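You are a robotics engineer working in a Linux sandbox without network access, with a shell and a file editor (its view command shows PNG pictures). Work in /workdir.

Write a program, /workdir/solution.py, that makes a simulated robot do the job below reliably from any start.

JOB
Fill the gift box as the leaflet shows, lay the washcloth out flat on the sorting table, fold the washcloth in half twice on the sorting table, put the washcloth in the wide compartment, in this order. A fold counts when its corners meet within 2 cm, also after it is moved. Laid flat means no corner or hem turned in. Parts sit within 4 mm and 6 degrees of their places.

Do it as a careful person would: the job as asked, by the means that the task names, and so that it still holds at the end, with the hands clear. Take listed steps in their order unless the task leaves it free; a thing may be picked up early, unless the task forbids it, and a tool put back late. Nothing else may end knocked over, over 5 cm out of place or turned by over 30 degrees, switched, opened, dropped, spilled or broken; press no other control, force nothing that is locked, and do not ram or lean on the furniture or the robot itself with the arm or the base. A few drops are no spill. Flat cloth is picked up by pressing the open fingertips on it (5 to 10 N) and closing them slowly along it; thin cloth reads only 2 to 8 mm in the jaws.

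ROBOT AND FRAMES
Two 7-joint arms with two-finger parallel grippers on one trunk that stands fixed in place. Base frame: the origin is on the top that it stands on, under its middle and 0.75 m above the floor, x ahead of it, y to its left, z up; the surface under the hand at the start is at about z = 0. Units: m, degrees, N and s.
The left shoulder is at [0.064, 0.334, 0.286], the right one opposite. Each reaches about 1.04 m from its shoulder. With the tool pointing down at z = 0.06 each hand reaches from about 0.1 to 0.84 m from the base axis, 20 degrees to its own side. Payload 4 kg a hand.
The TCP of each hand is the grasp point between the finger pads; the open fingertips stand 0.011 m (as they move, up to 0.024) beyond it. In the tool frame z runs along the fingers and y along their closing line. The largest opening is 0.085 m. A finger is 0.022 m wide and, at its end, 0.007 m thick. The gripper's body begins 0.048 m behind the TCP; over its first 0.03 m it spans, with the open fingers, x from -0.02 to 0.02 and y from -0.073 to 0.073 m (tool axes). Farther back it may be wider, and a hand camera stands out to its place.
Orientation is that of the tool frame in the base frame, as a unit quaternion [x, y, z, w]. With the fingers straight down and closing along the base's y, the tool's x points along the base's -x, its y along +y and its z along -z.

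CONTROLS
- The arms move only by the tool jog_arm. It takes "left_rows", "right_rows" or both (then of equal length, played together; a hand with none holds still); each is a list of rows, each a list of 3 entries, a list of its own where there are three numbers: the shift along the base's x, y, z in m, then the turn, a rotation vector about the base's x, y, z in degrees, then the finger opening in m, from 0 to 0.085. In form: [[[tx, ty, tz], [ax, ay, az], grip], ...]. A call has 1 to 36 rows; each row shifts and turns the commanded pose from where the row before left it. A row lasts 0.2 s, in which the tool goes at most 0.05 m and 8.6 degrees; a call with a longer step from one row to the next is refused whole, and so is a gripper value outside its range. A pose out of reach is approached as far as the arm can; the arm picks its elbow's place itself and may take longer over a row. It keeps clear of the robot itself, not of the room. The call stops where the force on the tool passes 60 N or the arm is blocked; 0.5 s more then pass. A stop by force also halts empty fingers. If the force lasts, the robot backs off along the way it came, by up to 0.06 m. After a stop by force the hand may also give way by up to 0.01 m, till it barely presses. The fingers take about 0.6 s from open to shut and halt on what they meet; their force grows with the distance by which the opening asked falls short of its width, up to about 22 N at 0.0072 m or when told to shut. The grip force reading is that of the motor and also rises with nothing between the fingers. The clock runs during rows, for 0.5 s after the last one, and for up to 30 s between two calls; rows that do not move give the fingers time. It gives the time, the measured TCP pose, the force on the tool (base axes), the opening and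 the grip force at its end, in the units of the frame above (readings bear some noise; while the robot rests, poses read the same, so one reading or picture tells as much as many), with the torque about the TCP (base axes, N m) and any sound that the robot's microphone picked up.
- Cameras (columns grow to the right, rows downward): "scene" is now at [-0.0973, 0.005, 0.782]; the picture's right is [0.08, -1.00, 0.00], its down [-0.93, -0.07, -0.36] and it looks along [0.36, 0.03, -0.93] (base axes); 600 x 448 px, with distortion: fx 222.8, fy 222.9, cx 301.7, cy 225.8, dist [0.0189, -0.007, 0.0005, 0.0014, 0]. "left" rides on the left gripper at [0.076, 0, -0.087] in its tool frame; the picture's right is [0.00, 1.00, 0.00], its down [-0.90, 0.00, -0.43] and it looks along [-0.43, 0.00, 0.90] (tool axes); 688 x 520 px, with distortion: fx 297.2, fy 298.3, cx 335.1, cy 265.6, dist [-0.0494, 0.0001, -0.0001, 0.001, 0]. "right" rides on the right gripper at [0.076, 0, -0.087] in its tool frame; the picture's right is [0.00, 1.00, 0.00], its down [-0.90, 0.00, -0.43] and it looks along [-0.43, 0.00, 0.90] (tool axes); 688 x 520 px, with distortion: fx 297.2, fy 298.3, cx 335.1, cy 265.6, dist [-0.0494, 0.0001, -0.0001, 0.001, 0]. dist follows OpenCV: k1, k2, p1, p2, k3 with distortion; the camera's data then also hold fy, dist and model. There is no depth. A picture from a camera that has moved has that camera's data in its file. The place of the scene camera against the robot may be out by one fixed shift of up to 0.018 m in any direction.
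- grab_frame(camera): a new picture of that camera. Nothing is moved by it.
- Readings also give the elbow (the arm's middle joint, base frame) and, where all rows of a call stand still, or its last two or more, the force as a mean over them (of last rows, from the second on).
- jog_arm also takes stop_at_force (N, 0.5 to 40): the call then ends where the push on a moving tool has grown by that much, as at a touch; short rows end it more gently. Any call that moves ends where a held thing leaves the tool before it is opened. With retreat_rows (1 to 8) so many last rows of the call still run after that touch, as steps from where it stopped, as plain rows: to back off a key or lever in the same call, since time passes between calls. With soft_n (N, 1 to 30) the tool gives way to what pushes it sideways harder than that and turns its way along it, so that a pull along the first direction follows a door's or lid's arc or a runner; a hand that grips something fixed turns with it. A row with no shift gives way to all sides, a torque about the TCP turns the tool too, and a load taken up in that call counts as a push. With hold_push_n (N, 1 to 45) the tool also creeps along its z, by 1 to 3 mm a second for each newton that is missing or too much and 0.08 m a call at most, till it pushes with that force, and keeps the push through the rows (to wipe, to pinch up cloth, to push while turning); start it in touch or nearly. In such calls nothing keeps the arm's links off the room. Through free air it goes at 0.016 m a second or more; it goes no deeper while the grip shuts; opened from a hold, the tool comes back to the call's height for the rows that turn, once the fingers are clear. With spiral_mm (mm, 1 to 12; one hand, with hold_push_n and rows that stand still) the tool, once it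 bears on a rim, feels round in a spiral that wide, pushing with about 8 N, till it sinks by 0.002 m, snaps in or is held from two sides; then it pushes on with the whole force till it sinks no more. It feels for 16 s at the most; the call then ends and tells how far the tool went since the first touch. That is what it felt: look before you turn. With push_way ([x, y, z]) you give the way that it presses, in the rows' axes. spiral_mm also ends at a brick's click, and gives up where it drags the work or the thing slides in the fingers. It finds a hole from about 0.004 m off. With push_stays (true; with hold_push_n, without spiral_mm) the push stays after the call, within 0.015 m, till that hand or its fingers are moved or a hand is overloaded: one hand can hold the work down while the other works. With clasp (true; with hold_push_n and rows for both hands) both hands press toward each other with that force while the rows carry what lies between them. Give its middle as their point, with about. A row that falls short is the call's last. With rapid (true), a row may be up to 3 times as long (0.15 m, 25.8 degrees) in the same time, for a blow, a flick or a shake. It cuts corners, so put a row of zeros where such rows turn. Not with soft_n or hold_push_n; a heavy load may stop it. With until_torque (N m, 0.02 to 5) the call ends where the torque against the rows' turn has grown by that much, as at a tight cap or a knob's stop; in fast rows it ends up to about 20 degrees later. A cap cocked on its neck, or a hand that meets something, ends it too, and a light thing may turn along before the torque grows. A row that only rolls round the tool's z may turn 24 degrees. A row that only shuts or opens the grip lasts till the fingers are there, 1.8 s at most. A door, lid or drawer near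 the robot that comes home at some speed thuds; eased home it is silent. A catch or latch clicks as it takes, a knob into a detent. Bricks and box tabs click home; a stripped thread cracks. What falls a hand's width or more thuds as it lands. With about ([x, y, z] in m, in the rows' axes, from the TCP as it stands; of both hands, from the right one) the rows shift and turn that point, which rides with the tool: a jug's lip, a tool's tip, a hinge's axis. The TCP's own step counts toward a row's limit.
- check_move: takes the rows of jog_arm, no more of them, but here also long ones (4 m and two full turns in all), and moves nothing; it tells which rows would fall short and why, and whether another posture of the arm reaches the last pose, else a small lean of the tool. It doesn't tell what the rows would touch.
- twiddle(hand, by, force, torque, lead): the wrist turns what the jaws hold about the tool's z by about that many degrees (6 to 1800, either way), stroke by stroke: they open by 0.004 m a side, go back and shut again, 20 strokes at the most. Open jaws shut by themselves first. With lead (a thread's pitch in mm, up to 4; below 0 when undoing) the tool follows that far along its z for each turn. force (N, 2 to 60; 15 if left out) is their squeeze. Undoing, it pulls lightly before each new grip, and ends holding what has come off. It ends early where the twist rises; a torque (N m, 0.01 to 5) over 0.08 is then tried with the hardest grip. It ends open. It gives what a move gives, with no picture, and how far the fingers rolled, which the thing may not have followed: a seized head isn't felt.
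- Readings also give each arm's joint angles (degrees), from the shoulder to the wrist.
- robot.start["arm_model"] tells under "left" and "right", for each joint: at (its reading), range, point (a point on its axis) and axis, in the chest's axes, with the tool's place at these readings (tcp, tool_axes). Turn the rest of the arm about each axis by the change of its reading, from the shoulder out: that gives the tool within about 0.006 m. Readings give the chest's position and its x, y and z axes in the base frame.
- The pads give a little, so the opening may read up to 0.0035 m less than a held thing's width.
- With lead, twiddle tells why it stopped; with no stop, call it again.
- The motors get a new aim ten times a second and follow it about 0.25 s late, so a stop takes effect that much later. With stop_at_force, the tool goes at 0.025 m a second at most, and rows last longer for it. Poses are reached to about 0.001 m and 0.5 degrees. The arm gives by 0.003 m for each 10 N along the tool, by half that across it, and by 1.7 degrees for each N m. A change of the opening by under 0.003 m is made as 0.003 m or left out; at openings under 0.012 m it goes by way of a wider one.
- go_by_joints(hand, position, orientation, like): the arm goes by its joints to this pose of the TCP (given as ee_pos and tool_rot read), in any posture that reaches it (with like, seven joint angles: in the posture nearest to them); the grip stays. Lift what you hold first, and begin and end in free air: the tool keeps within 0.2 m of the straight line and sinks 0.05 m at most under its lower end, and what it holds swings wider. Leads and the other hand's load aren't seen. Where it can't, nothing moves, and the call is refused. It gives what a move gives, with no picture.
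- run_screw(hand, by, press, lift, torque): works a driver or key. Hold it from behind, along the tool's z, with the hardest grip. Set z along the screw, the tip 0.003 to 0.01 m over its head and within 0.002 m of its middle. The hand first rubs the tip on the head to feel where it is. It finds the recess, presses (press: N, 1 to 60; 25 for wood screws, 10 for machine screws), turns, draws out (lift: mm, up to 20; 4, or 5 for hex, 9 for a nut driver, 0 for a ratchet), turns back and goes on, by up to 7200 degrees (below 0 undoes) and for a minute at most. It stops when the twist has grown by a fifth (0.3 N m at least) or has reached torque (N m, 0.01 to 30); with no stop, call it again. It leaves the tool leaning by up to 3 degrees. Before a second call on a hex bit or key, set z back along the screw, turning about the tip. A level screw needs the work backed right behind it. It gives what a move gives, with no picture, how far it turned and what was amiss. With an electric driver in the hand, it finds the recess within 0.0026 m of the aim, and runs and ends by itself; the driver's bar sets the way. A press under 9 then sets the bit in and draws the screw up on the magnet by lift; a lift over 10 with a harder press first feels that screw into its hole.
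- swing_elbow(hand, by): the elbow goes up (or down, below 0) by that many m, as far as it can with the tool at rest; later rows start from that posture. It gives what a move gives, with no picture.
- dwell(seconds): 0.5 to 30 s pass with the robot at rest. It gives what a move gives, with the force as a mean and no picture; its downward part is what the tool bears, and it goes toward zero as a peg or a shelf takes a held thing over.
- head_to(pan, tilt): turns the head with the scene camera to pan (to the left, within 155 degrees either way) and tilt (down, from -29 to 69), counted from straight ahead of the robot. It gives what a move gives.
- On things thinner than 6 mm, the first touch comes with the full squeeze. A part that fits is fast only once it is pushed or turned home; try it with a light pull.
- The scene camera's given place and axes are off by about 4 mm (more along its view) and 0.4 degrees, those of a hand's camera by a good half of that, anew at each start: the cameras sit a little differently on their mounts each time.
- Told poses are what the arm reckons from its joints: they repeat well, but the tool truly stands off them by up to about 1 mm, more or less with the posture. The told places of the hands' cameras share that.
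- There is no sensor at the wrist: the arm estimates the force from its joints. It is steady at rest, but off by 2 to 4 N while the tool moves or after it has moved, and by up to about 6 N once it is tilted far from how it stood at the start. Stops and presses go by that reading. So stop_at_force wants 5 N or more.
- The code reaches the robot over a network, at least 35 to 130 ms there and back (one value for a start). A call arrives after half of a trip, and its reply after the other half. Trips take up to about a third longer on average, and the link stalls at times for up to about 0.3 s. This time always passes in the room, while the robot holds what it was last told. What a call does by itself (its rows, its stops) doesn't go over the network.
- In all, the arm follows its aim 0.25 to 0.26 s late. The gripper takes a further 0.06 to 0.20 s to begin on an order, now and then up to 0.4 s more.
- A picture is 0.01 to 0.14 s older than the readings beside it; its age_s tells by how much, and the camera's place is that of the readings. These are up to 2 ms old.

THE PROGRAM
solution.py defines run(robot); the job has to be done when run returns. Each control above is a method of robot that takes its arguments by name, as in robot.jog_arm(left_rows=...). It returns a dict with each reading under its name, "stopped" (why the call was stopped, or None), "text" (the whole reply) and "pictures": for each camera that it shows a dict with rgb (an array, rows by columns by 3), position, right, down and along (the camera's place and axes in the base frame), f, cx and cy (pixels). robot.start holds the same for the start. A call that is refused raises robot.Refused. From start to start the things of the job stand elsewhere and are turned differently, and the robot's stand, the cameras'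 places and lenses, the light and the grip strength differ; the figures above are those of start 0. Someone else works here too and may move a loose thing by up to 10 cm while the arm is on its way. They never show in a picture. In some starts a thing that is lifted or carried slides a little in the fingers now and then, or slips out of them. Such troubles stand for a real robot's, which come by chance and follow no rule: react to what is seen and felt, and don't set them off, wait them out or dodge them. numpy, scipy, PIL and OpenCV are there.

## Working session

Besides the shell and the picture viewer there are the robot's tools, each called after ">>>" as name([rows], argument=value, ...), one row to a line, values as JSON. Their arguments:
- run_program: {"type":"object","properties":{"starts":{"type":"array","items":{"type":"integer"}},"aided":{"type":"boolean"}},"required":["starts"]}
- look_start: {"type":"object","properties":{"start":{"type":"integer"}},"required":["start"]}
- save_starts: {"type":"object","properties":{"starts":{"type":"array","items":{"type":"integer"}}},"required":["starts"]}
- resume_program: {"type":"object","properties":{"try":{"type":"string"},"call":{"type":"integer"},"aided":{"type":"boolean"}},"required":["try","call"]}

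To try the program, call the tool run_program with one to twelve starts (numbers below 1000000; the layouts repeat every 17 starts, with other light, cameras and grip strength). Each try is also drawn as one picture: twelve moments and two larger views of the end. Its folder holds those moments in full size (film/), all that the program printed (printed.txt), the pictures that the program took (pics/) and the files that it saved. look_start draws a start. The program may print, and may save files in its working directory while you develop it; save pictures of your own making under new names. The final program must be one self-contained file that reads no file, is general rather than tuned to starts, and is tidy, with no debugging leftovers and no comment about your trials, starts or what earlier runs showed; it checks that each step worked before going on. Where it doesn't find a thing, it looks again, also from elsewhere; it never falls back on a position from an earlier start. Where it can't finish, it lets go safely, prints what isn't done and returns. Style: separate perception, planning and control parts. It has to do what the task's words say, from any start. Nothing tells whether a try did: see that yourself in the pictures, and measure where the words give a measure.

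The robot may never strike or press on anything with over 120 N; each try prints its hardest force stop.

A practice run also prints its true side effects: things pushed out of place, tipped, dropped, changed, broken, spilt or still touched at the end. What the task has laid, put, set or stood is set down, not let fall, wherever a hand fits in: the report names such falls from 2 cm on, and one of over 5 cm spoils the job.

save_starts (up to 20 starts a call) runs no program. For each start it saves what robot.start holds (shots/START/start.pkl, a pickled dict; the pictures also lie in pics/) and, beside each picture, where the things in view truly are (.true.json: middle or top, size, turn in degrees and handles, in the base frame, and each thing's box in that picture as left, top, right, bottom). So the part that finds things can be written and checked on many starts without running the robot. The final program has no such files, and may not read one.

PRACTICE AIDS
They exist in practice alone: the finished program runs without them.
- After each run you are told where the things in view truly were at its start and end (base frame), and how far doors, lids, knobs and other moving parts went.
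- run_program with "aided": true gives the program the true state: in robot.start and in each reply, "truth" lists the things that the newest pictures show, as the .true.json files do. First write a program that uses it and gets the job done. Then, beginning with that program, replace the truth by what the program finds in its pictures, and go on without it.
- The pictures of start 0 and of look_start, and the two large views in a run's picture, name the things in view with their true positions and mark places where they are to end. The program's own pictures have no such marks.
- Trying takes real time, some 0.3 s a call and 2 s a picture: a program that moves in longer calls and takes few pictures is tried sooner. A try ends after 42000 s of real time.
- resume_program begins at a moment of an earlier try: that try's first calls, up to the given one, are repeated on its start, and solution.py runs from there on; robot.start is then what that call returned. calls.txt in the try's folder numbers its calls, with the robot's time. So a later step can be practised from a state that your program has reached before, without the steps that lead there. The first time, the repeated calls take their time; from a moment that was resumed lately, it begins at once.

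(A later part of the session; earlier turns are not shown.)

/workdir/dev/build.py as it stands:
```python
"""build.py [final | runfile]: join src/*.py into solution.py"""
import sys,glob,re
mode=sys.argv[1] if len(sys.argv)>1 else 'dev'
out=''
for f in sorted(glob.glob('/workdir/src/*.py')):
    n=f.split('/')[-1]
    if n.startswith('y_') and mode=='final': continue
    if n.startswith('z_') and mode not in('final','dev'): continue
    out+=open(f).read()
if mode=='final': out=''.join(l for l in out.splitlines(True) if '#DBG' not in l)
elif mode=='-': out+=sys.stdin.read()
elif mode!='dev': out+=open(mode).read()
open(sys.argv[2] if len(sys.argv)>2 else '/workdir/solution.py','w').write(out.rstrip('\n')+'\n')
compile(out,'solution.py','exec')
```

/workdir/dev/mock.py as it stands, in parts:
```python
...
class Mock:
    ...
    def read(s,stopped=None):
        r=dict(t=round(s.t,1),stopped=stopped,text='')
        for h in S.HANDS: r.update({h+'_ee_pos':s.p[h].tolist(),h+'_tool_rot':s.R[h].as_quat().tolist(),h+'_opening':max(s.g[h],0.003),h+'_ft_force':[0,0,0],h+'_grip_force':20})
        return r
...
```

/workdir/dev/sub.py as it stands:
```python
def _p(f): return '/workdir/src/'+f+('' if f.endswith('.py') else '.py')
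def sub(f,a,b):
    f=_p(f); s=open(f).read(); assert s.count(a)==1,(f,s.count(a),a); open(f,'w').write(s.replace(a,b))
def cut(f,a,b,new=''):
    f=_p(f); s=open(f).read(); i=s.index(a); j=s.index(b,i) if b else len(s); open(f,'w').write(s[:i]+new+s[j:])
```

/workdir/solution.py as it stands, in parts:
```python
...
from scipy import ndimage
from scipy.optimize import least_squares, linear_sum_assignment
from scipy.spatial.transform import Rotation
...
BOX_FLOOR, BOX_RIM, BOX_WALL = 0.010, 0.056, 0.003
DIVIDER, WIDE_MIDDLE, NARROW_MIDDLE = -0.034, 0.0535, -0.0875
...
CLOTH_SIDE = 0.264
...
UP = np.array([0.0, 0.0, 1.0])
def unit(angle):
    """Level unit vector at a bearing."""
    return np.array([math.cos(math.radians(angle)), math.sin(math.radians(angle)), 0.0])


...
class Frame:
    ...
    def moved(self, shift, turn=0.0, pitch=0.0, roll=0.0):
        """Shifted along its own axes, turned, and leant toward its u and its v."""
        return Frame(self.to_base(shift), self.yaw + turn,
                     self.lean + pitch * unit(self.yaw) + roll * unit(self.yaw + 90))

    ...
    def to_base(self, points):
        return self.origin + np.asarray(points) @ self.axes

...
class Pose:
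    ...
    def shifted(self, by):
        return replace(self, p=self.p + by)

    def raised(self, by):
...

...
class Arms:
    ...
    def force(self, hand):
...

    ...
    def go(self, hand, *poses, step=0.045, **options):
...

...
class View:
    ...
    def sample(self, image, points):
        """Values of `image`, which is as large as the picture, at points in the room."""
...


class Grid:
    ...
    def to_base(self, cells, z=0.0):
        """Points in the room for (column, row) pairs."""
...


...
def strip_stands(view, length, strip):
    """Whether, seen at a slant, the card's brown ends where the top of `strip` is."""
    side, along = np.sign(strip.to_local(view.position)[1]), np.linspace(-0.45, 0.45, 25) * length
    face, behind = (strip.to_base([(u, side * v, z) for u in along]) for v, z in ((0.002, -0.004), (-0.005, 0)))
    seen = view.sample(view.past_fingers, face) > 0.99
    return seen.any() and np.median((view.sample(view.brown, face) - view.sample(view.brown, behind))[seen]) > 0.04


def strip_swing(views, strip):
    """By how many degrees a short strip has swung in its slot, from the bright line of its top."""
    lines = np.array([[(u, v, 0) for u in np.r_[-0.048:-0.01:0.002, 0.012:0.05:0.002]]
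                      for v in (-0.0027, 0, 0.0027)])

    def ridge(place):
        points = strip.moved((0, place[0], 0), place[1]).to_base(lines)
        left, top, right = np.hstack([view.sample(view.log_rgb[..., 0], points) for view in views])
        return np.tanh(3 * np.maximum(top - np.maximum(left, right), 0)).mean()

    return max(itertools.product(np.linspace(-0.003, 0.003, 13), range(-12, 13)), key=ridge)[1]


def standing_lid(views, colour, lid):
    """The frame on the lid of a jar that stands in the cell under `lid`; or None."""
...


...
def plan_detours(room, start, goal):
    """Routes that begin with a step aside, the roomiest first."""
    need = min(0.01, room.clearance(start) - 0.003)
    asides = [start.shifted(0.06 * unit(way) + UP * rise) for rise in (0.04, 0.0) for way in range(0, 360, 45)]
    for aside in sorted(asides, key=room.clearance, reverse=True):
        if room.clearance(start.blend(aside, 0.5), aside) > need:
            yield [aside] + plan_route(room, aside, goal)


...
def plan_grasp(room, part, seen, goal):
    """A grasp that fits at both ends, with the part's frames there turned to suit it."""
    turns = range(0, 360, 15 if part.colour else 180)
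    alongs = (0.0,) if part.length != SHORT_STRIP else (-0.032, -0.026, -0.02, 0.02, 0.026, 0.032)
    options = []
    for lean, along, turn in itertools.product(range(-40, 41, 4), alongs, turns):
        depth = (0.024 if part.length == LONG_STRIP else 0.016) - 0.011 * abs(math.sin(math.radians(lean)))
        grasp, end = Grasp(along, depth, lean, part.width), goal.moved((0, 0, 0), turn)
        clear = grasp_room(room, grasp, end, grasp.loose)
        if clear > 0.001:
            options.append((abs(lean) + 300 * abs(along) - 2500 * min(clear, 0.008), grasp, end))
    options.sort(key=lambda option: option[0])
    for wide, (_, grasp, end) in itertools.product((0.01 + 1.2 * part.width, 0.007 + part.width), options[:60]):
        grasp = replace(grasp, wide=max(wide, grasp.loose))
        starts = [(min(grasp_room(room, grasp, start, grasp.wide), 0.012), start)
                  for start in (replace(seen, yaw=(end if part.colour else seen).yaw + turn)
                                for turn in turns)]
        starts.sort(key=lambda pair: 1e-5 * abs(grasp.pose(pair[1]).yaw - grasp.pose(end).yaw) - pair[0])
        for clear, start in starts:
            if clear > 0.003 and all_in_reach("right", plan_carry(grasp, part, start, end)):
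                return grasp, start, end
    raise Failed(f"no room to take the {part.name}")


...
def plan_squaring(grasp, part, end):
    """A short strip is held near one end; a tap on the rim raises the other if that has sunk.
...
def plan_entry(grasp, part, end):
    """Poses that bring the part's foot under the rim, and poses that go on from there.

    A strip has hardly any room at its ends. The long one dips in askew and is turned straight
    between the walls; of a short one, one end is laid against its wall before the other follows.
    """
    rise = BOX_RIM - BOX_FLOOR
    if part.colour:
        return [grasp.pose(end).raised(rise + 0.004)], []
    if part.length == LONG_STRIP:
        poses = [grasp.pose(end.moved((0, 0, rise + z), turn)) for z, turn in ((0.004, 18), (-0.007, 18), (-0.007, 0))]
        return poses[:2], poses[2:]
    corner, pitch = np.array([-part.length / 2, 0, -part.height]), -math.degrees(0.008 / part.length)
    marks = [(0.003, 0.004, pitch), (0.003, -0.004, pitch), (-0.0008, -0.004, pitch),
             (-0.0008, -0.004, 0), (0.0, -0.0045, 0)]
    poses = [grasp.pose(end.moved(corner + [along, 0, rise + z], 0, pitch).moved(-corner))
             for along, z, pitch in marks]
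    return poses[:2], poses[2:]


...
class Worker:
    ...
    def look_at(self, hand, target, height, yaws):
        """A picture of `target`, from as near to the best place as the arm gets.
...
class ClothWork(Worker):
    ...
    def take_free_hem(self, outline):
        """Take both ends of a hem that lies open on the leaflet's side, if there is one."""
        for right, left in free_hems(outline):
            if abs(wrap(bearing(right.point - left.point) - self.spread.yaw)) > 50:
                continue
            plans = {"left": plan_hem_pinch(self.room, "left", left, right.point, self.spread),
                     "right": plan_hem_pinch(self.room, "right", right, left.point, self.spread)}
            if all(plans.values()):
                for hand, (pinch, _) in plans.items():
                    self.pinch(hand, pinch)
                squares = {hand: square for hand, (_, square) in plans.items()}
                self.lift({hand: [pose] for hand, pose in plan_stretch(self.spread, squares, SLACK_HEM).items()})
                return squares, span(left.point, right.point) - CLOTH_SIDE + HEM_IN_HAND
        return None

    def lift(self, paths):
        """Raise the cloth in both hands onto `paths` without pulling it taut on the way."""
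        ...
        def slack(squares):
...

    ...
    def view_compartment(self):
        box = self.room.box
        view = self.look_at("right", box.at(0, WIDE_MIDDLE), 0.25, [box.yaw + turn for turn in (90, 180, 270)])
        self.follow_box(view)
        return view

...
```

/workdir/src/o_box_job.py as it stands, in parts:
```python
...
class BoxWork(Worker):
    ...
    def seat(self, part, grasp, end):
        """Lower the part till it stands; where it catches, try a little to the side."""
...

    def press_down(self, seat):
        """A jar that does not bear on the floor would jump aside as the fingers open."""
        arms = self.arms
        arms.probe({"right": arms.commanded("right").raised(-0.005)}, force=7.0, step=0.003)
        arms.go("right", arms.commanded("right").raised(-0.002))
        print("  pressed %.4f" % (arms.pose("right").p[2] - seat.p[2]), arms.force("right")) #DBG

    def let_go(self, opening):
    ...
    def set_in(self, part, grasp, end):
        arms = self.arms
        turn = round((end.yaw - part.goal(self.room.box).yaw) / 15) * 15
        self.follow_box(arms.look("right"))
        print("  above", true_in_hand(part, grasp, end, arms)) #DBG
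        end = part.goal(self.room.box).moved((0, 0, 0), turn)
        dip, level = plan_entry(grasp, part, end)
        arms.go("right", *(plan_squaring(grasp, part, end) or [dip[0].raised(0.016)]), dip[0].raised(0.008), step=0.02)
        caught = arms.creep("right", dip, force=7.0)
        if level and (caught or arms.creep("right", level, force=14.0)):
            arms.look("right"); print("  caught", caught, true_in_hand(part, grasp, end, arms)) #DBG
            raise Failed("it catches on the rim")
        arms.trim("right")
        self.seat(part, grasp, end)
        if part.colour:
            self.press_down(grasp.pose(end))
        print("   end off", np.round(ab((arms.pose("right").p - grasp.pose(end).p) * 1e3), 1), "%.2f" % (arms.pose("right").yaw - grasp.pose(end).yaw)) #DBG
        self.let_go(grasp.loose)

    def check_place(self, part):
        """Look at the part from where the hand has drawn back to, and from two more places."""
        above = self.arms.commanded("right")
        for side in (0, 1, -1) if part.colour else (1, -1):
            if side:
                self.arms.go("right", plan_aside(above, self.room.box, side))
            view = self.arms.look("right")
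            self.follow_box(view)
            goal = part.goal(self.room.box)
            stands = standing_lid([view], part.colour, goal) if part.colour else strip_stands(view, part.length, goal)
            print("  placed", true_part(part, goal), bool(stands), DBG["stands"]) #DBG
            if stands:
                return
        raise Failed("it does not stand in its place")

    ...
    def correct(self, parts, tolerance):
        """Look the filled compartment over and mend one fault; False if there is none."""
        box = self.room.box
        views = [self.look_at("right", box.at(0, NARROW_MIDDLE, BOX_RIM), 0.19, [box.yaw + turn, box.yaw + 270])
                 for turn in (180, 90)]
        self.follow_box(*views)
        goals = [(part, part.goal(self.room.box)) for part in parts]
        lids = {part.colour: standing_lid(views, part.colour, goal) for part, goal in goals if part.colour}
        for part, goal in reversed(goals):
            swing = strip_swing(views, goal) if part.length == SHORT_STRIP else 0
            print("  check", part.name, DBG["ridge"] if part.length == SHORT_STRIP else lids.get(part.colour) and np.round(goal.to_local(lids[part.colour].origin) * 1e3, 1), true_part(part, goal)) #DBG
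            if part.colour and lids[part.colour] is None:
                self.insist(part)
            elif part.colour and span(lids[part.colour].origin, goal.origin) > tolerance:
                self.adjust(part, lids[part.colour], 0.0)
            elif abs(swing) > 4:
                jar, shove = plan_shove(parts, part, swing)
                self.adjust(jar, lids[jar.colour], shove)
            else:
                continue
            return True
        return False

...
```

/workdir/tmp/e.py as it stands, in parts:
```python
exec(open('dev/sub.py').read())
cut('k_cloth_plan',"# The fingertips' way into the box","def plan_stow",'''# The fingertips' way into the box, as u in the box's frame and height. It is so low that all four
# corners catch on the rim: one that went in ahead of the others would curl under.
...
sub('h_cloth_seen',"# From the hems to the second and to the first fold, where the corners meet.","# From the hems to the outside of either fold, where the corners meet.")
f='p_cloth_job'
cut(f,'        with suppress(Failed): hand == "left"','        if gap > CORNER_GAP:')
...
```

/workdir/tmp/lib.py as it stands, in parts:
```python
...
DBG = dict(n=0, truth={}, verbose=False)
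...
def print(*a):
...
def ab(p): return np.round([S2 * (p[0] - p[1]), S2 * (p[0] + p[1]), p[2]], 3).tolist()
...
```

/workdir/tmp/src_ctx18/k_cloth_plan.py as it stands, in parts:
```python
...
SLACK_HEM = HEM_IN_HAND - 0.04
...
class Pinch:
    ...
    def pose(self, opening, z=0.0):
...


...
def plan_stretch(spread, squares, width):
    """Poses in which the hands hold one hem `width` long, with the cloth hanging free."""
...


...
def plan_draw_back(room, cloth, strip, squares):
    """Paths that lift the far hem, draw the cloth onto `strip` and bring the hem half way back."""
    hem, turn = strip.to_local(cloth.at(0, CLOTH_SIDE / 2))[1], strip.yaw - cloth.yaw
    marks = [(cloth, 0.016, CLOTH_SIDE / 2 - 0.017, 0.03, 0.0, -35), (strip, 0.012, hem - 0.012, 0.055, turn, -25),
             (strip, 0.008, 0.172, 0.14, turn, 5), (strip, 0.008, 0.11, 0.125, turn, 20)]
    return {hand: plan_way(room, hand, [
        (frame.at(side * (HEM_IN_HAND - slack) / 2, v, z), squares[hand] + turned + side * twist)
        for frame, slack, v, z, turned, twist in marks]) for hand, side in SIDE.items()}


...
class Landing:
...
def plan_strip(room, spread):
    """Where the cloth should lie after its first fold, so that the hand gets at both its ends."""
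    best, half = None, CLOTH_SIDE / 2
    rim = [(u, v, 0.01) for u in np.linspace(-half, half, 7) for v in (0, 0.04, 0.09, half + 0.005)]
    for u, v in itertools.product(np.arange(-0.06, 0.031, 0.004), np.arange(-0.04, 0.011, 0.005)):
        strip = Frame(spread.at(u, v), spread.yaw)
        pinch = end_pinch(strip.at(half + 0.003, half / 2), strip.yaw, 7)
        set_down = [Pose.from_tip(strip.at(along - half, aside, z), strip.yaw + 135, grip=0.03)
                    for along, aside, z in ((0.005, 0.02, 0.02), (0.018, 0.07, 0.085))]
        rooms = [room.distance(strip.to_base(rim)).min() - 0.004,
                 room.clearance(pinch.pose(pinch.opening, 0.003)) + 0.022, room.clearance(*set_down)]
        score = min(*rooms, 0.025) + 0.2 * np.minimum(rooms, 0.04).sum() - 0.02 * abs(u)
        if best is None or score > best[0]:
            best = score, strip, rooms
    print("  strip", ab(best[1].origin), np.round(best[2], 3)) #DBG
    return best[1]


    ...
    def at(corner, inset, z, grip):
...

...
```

```bash
cd /workdir && python3 - <<'E'
exec(open('dev/sub.py').read())
sub('a_head','from scipy.optimize import least_squares, linear_sum_assignment','from scipy.optimize import least_squares')
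sub('o_box_job','def press_down(self, seat):','def press_down(self):')
sub('o_box_job','''        print("  pressed %.4f" % (arms.pose("right").p[2] - seat.p[2]), arms.force("right")) #DBG\n''','''        print("  pressed", arms.force("right")) #DBG\n''')
s=open('src/o_box_job.py').read(); open('src/o_box_job.py','w').write(s.replace('self.press_down(grasp.pose(end))','self.press_down()'))
sub('k_cloth_plan','best = score, strip, rooms','best = score, strip')
s=open('src/k_cloth_plan.py').read(); print([l for l in s.split('\n') if 'best[2]' in l])
cut('f_parts','    face, behind = (strip.to_base([(u, side * v, z)','def strip_swing','''    face, behind = (strip.to_base([(u, side * v, z) for u in along])
                    for v, z in ((0.002, -0.004), (-0.005, 0)))
    seen = view.sample(view.past_fingers, face) > 0.99
    contrast = view.sample(view.brown, face) - view.sample(view.brown, behind)
    DBG["stands"] = (seen.sum(), seen.any() and np.median(contrast[seen])) #DBG
    return seen.any() and np.median(contrast[seen]) > 0.04


''')
sub('j_room','''    asides = [start.shifted(0.06 * unit(way) + UP * rise) for rise in (0.04, 0.0) for way in range(0, 360, 45)]''','''    asides = [start.shifted(0.06 * unit(way) + UP * rise)
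              for rise in (0.04, 0.0) for way in range(0, 360, 45)]''')
sub('k_box_plan','''    for wide, (_, grasp, end) in itertools.product((0.01 + 1.2 * part.width, 0.007 + part.width), options[:60]):''','''    openings = (0.01 + 1.2 * part.width, 0.007 + part.width)
    for wide, (_, grasp, end) in itertools.product(openings, options[:60]):''')
sub('k_box_plan','''        poses = [grasp.pose(end.moved((0, 0, rise + z), turn)) for z, turn in''','''        poses = [grasp.pose(end.moved((0, 0, rise + z), turn))
                 for z, turn in''')
sub('k_cloth_plan','''    marks = [(cloth, 0.016, CLOTH_SIDE / 2 - 0.017, 0.03, 0.0, -35), (strip, 0.012, hem - 0.012, 0.055, turn, -25),
             (strip, 0.008, 0.172, 0.14, turn, 5), (strip, 0.008, 0.11, 0.125, turn, 20)]''','''    marks = [(cloth, 0.016, CLOTH_SIDE / 2 - 0.017, 0.03, 0.0, -35),
             (strip, 0.012, hem - 0.012, 0.055, turn, -25),
             (strip, 0.008, 0.172, 0.14, turn, 5),
             (strip, 0.008, 0.11, 0.125, turn, 20)]''')
sub('o_box_job','''        arms.go("right", *(plan_squaring(grasp, part, end) or [dip[0].raised(0.016)]), dip[0].raised(0.008), step=0.02)''','''        lead_in = plan_squaring(grasp, part, end) or [dip[0].raised(0.016)]
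        arms.go("right", *lead_in, dip[0].raised(0.008), step=0.02)''')
sub('o_box_job','''            stands = standing_lid([view], part.colour, goal) if part.colour else strip_stands(view, part.length, goal)''','''            stands = (standing_lid([view], part.colour, goal) if part.colour
                      else strip_stands(view, part.length, goal))''')
sub('o_box_job','''        views = [self.look_at("right", box.at(0, NARROW_MIDDLE, BOX_RIM), 0.19, [box.yaw + turn, box.yaw + 270])
                 for turn in (180, 90)]''','''        middle = box.at(0, NARROW_MIDDLE, BOX_RIM)
        views = [self.look_at("right", middle, 0.19, [box.yaw + turn, box.yaw + 270]) for turn in (180, 90)]''')
sub('p_cloth_job','''                self.lift({hand: [pose] for hand, pose in plan_stretch(self.spread, squares, SLACK_HEM).items()})''','''                slack = plan_stretch(self.spread, squares, SLACK_HEM)
                self.lift({hand: [pose] for hand, pose in slack.items()})''')
sub('p_cloth_job','''        view = self.look_at("right", box.at(0, WIDE_MIDDLE), 0.25, [box.yaw + turn for turn in (90, 180, 270)])''','''        yaws = [box.yaw + turn for turn in (90, 180, 270)]
        view = self.look_at("right", box.at(0, WIDE_MIDDLE), 0.25, yaws)''')
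E
python3 dev/build.py final; python3 tmp/unused.py; grep -n "best\[2\]" src/*.py | cut -c1-150; md5sum solution.py; tail -22 solution.py
```

```text
['    print("  strip", ab(best[1].origin), np.round(best[2], 3)) #DBG']
unused def run 2649
src/k_cloth_plan.py:313:    print("  strip", ab(best[1].origin), np.round(best[2], 3)) #DBG
35a79d1351e39917ba537c9cce86c71d  solution.py
                return self.check_corners("right", self.pad_in_box(), self.room.box.yaw - 90,
                                          BOX_FLOOR + TWO_FOLDS - 0.002, gap)
            except Failed as trouble:
                print("Folding starts over:", trouble)
                self.give_up_hold()
        raise Failed("the washcloth is not folded and packed")
# ======================================================================================
# The whole job
# ======================================================================================

def run(robot):
    arms, room = Arms(robot), Room()
    survey, box, cloth = Survey(arms, room), BoxWork(arms, room), ClothWork(arms, room)
    left_to_do = ["fill the gift box", "lay the washcloth flat, fold it twice and put it in the box"]
    try:
        box.fill(plan_parts(survey.explore(box.look_around)))
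        del left_to_do[0]
        cloth.pack()
        print("Done: the box is filled and the folded washcloth lies in its wide compartment.")
    except Exception as trouble:
        print(f"Not done: {'; '.join(left_to_do)} ({trouble}).")
    survey.let_down()
```

```bash
cd /workdir && python3 - <<'E'
import glob
exec(open('dev/sub.py').read())
sub('k_cloth_plan','ab(best[1].origin), np.round(best[2], 3))','ab(best[1].origin))')
for f in glob.glob('src/*.py'):
    s=open(f).read(); open(f,'w').write(s.rstrip('\n')+'\n\n\n')
E
python3 dev/build.py final; python3 tmp/unused.py; grep -c "" solution.py; grep -n -B3 "^# ====" solution.py | grep -v "====\|^--\|# [A-Z]" | grep -v -- "-$" | wc -l; python3 - <<'E'
import re
s=open('/workdir/solution.py').read()
print(len(re.findall(r'\n\n\n\n',s)), len(re.findall(r'[^\n]\n# ====[=]*\n# [A-Z]',s)))
E
cp solution.py tmp/final_A.py; md5sum solution.py
```

```text
unused def run 2654
2665
13
0 0
d818bc7eb186f9c5cd28b11d09ab3d58  solution.py
```

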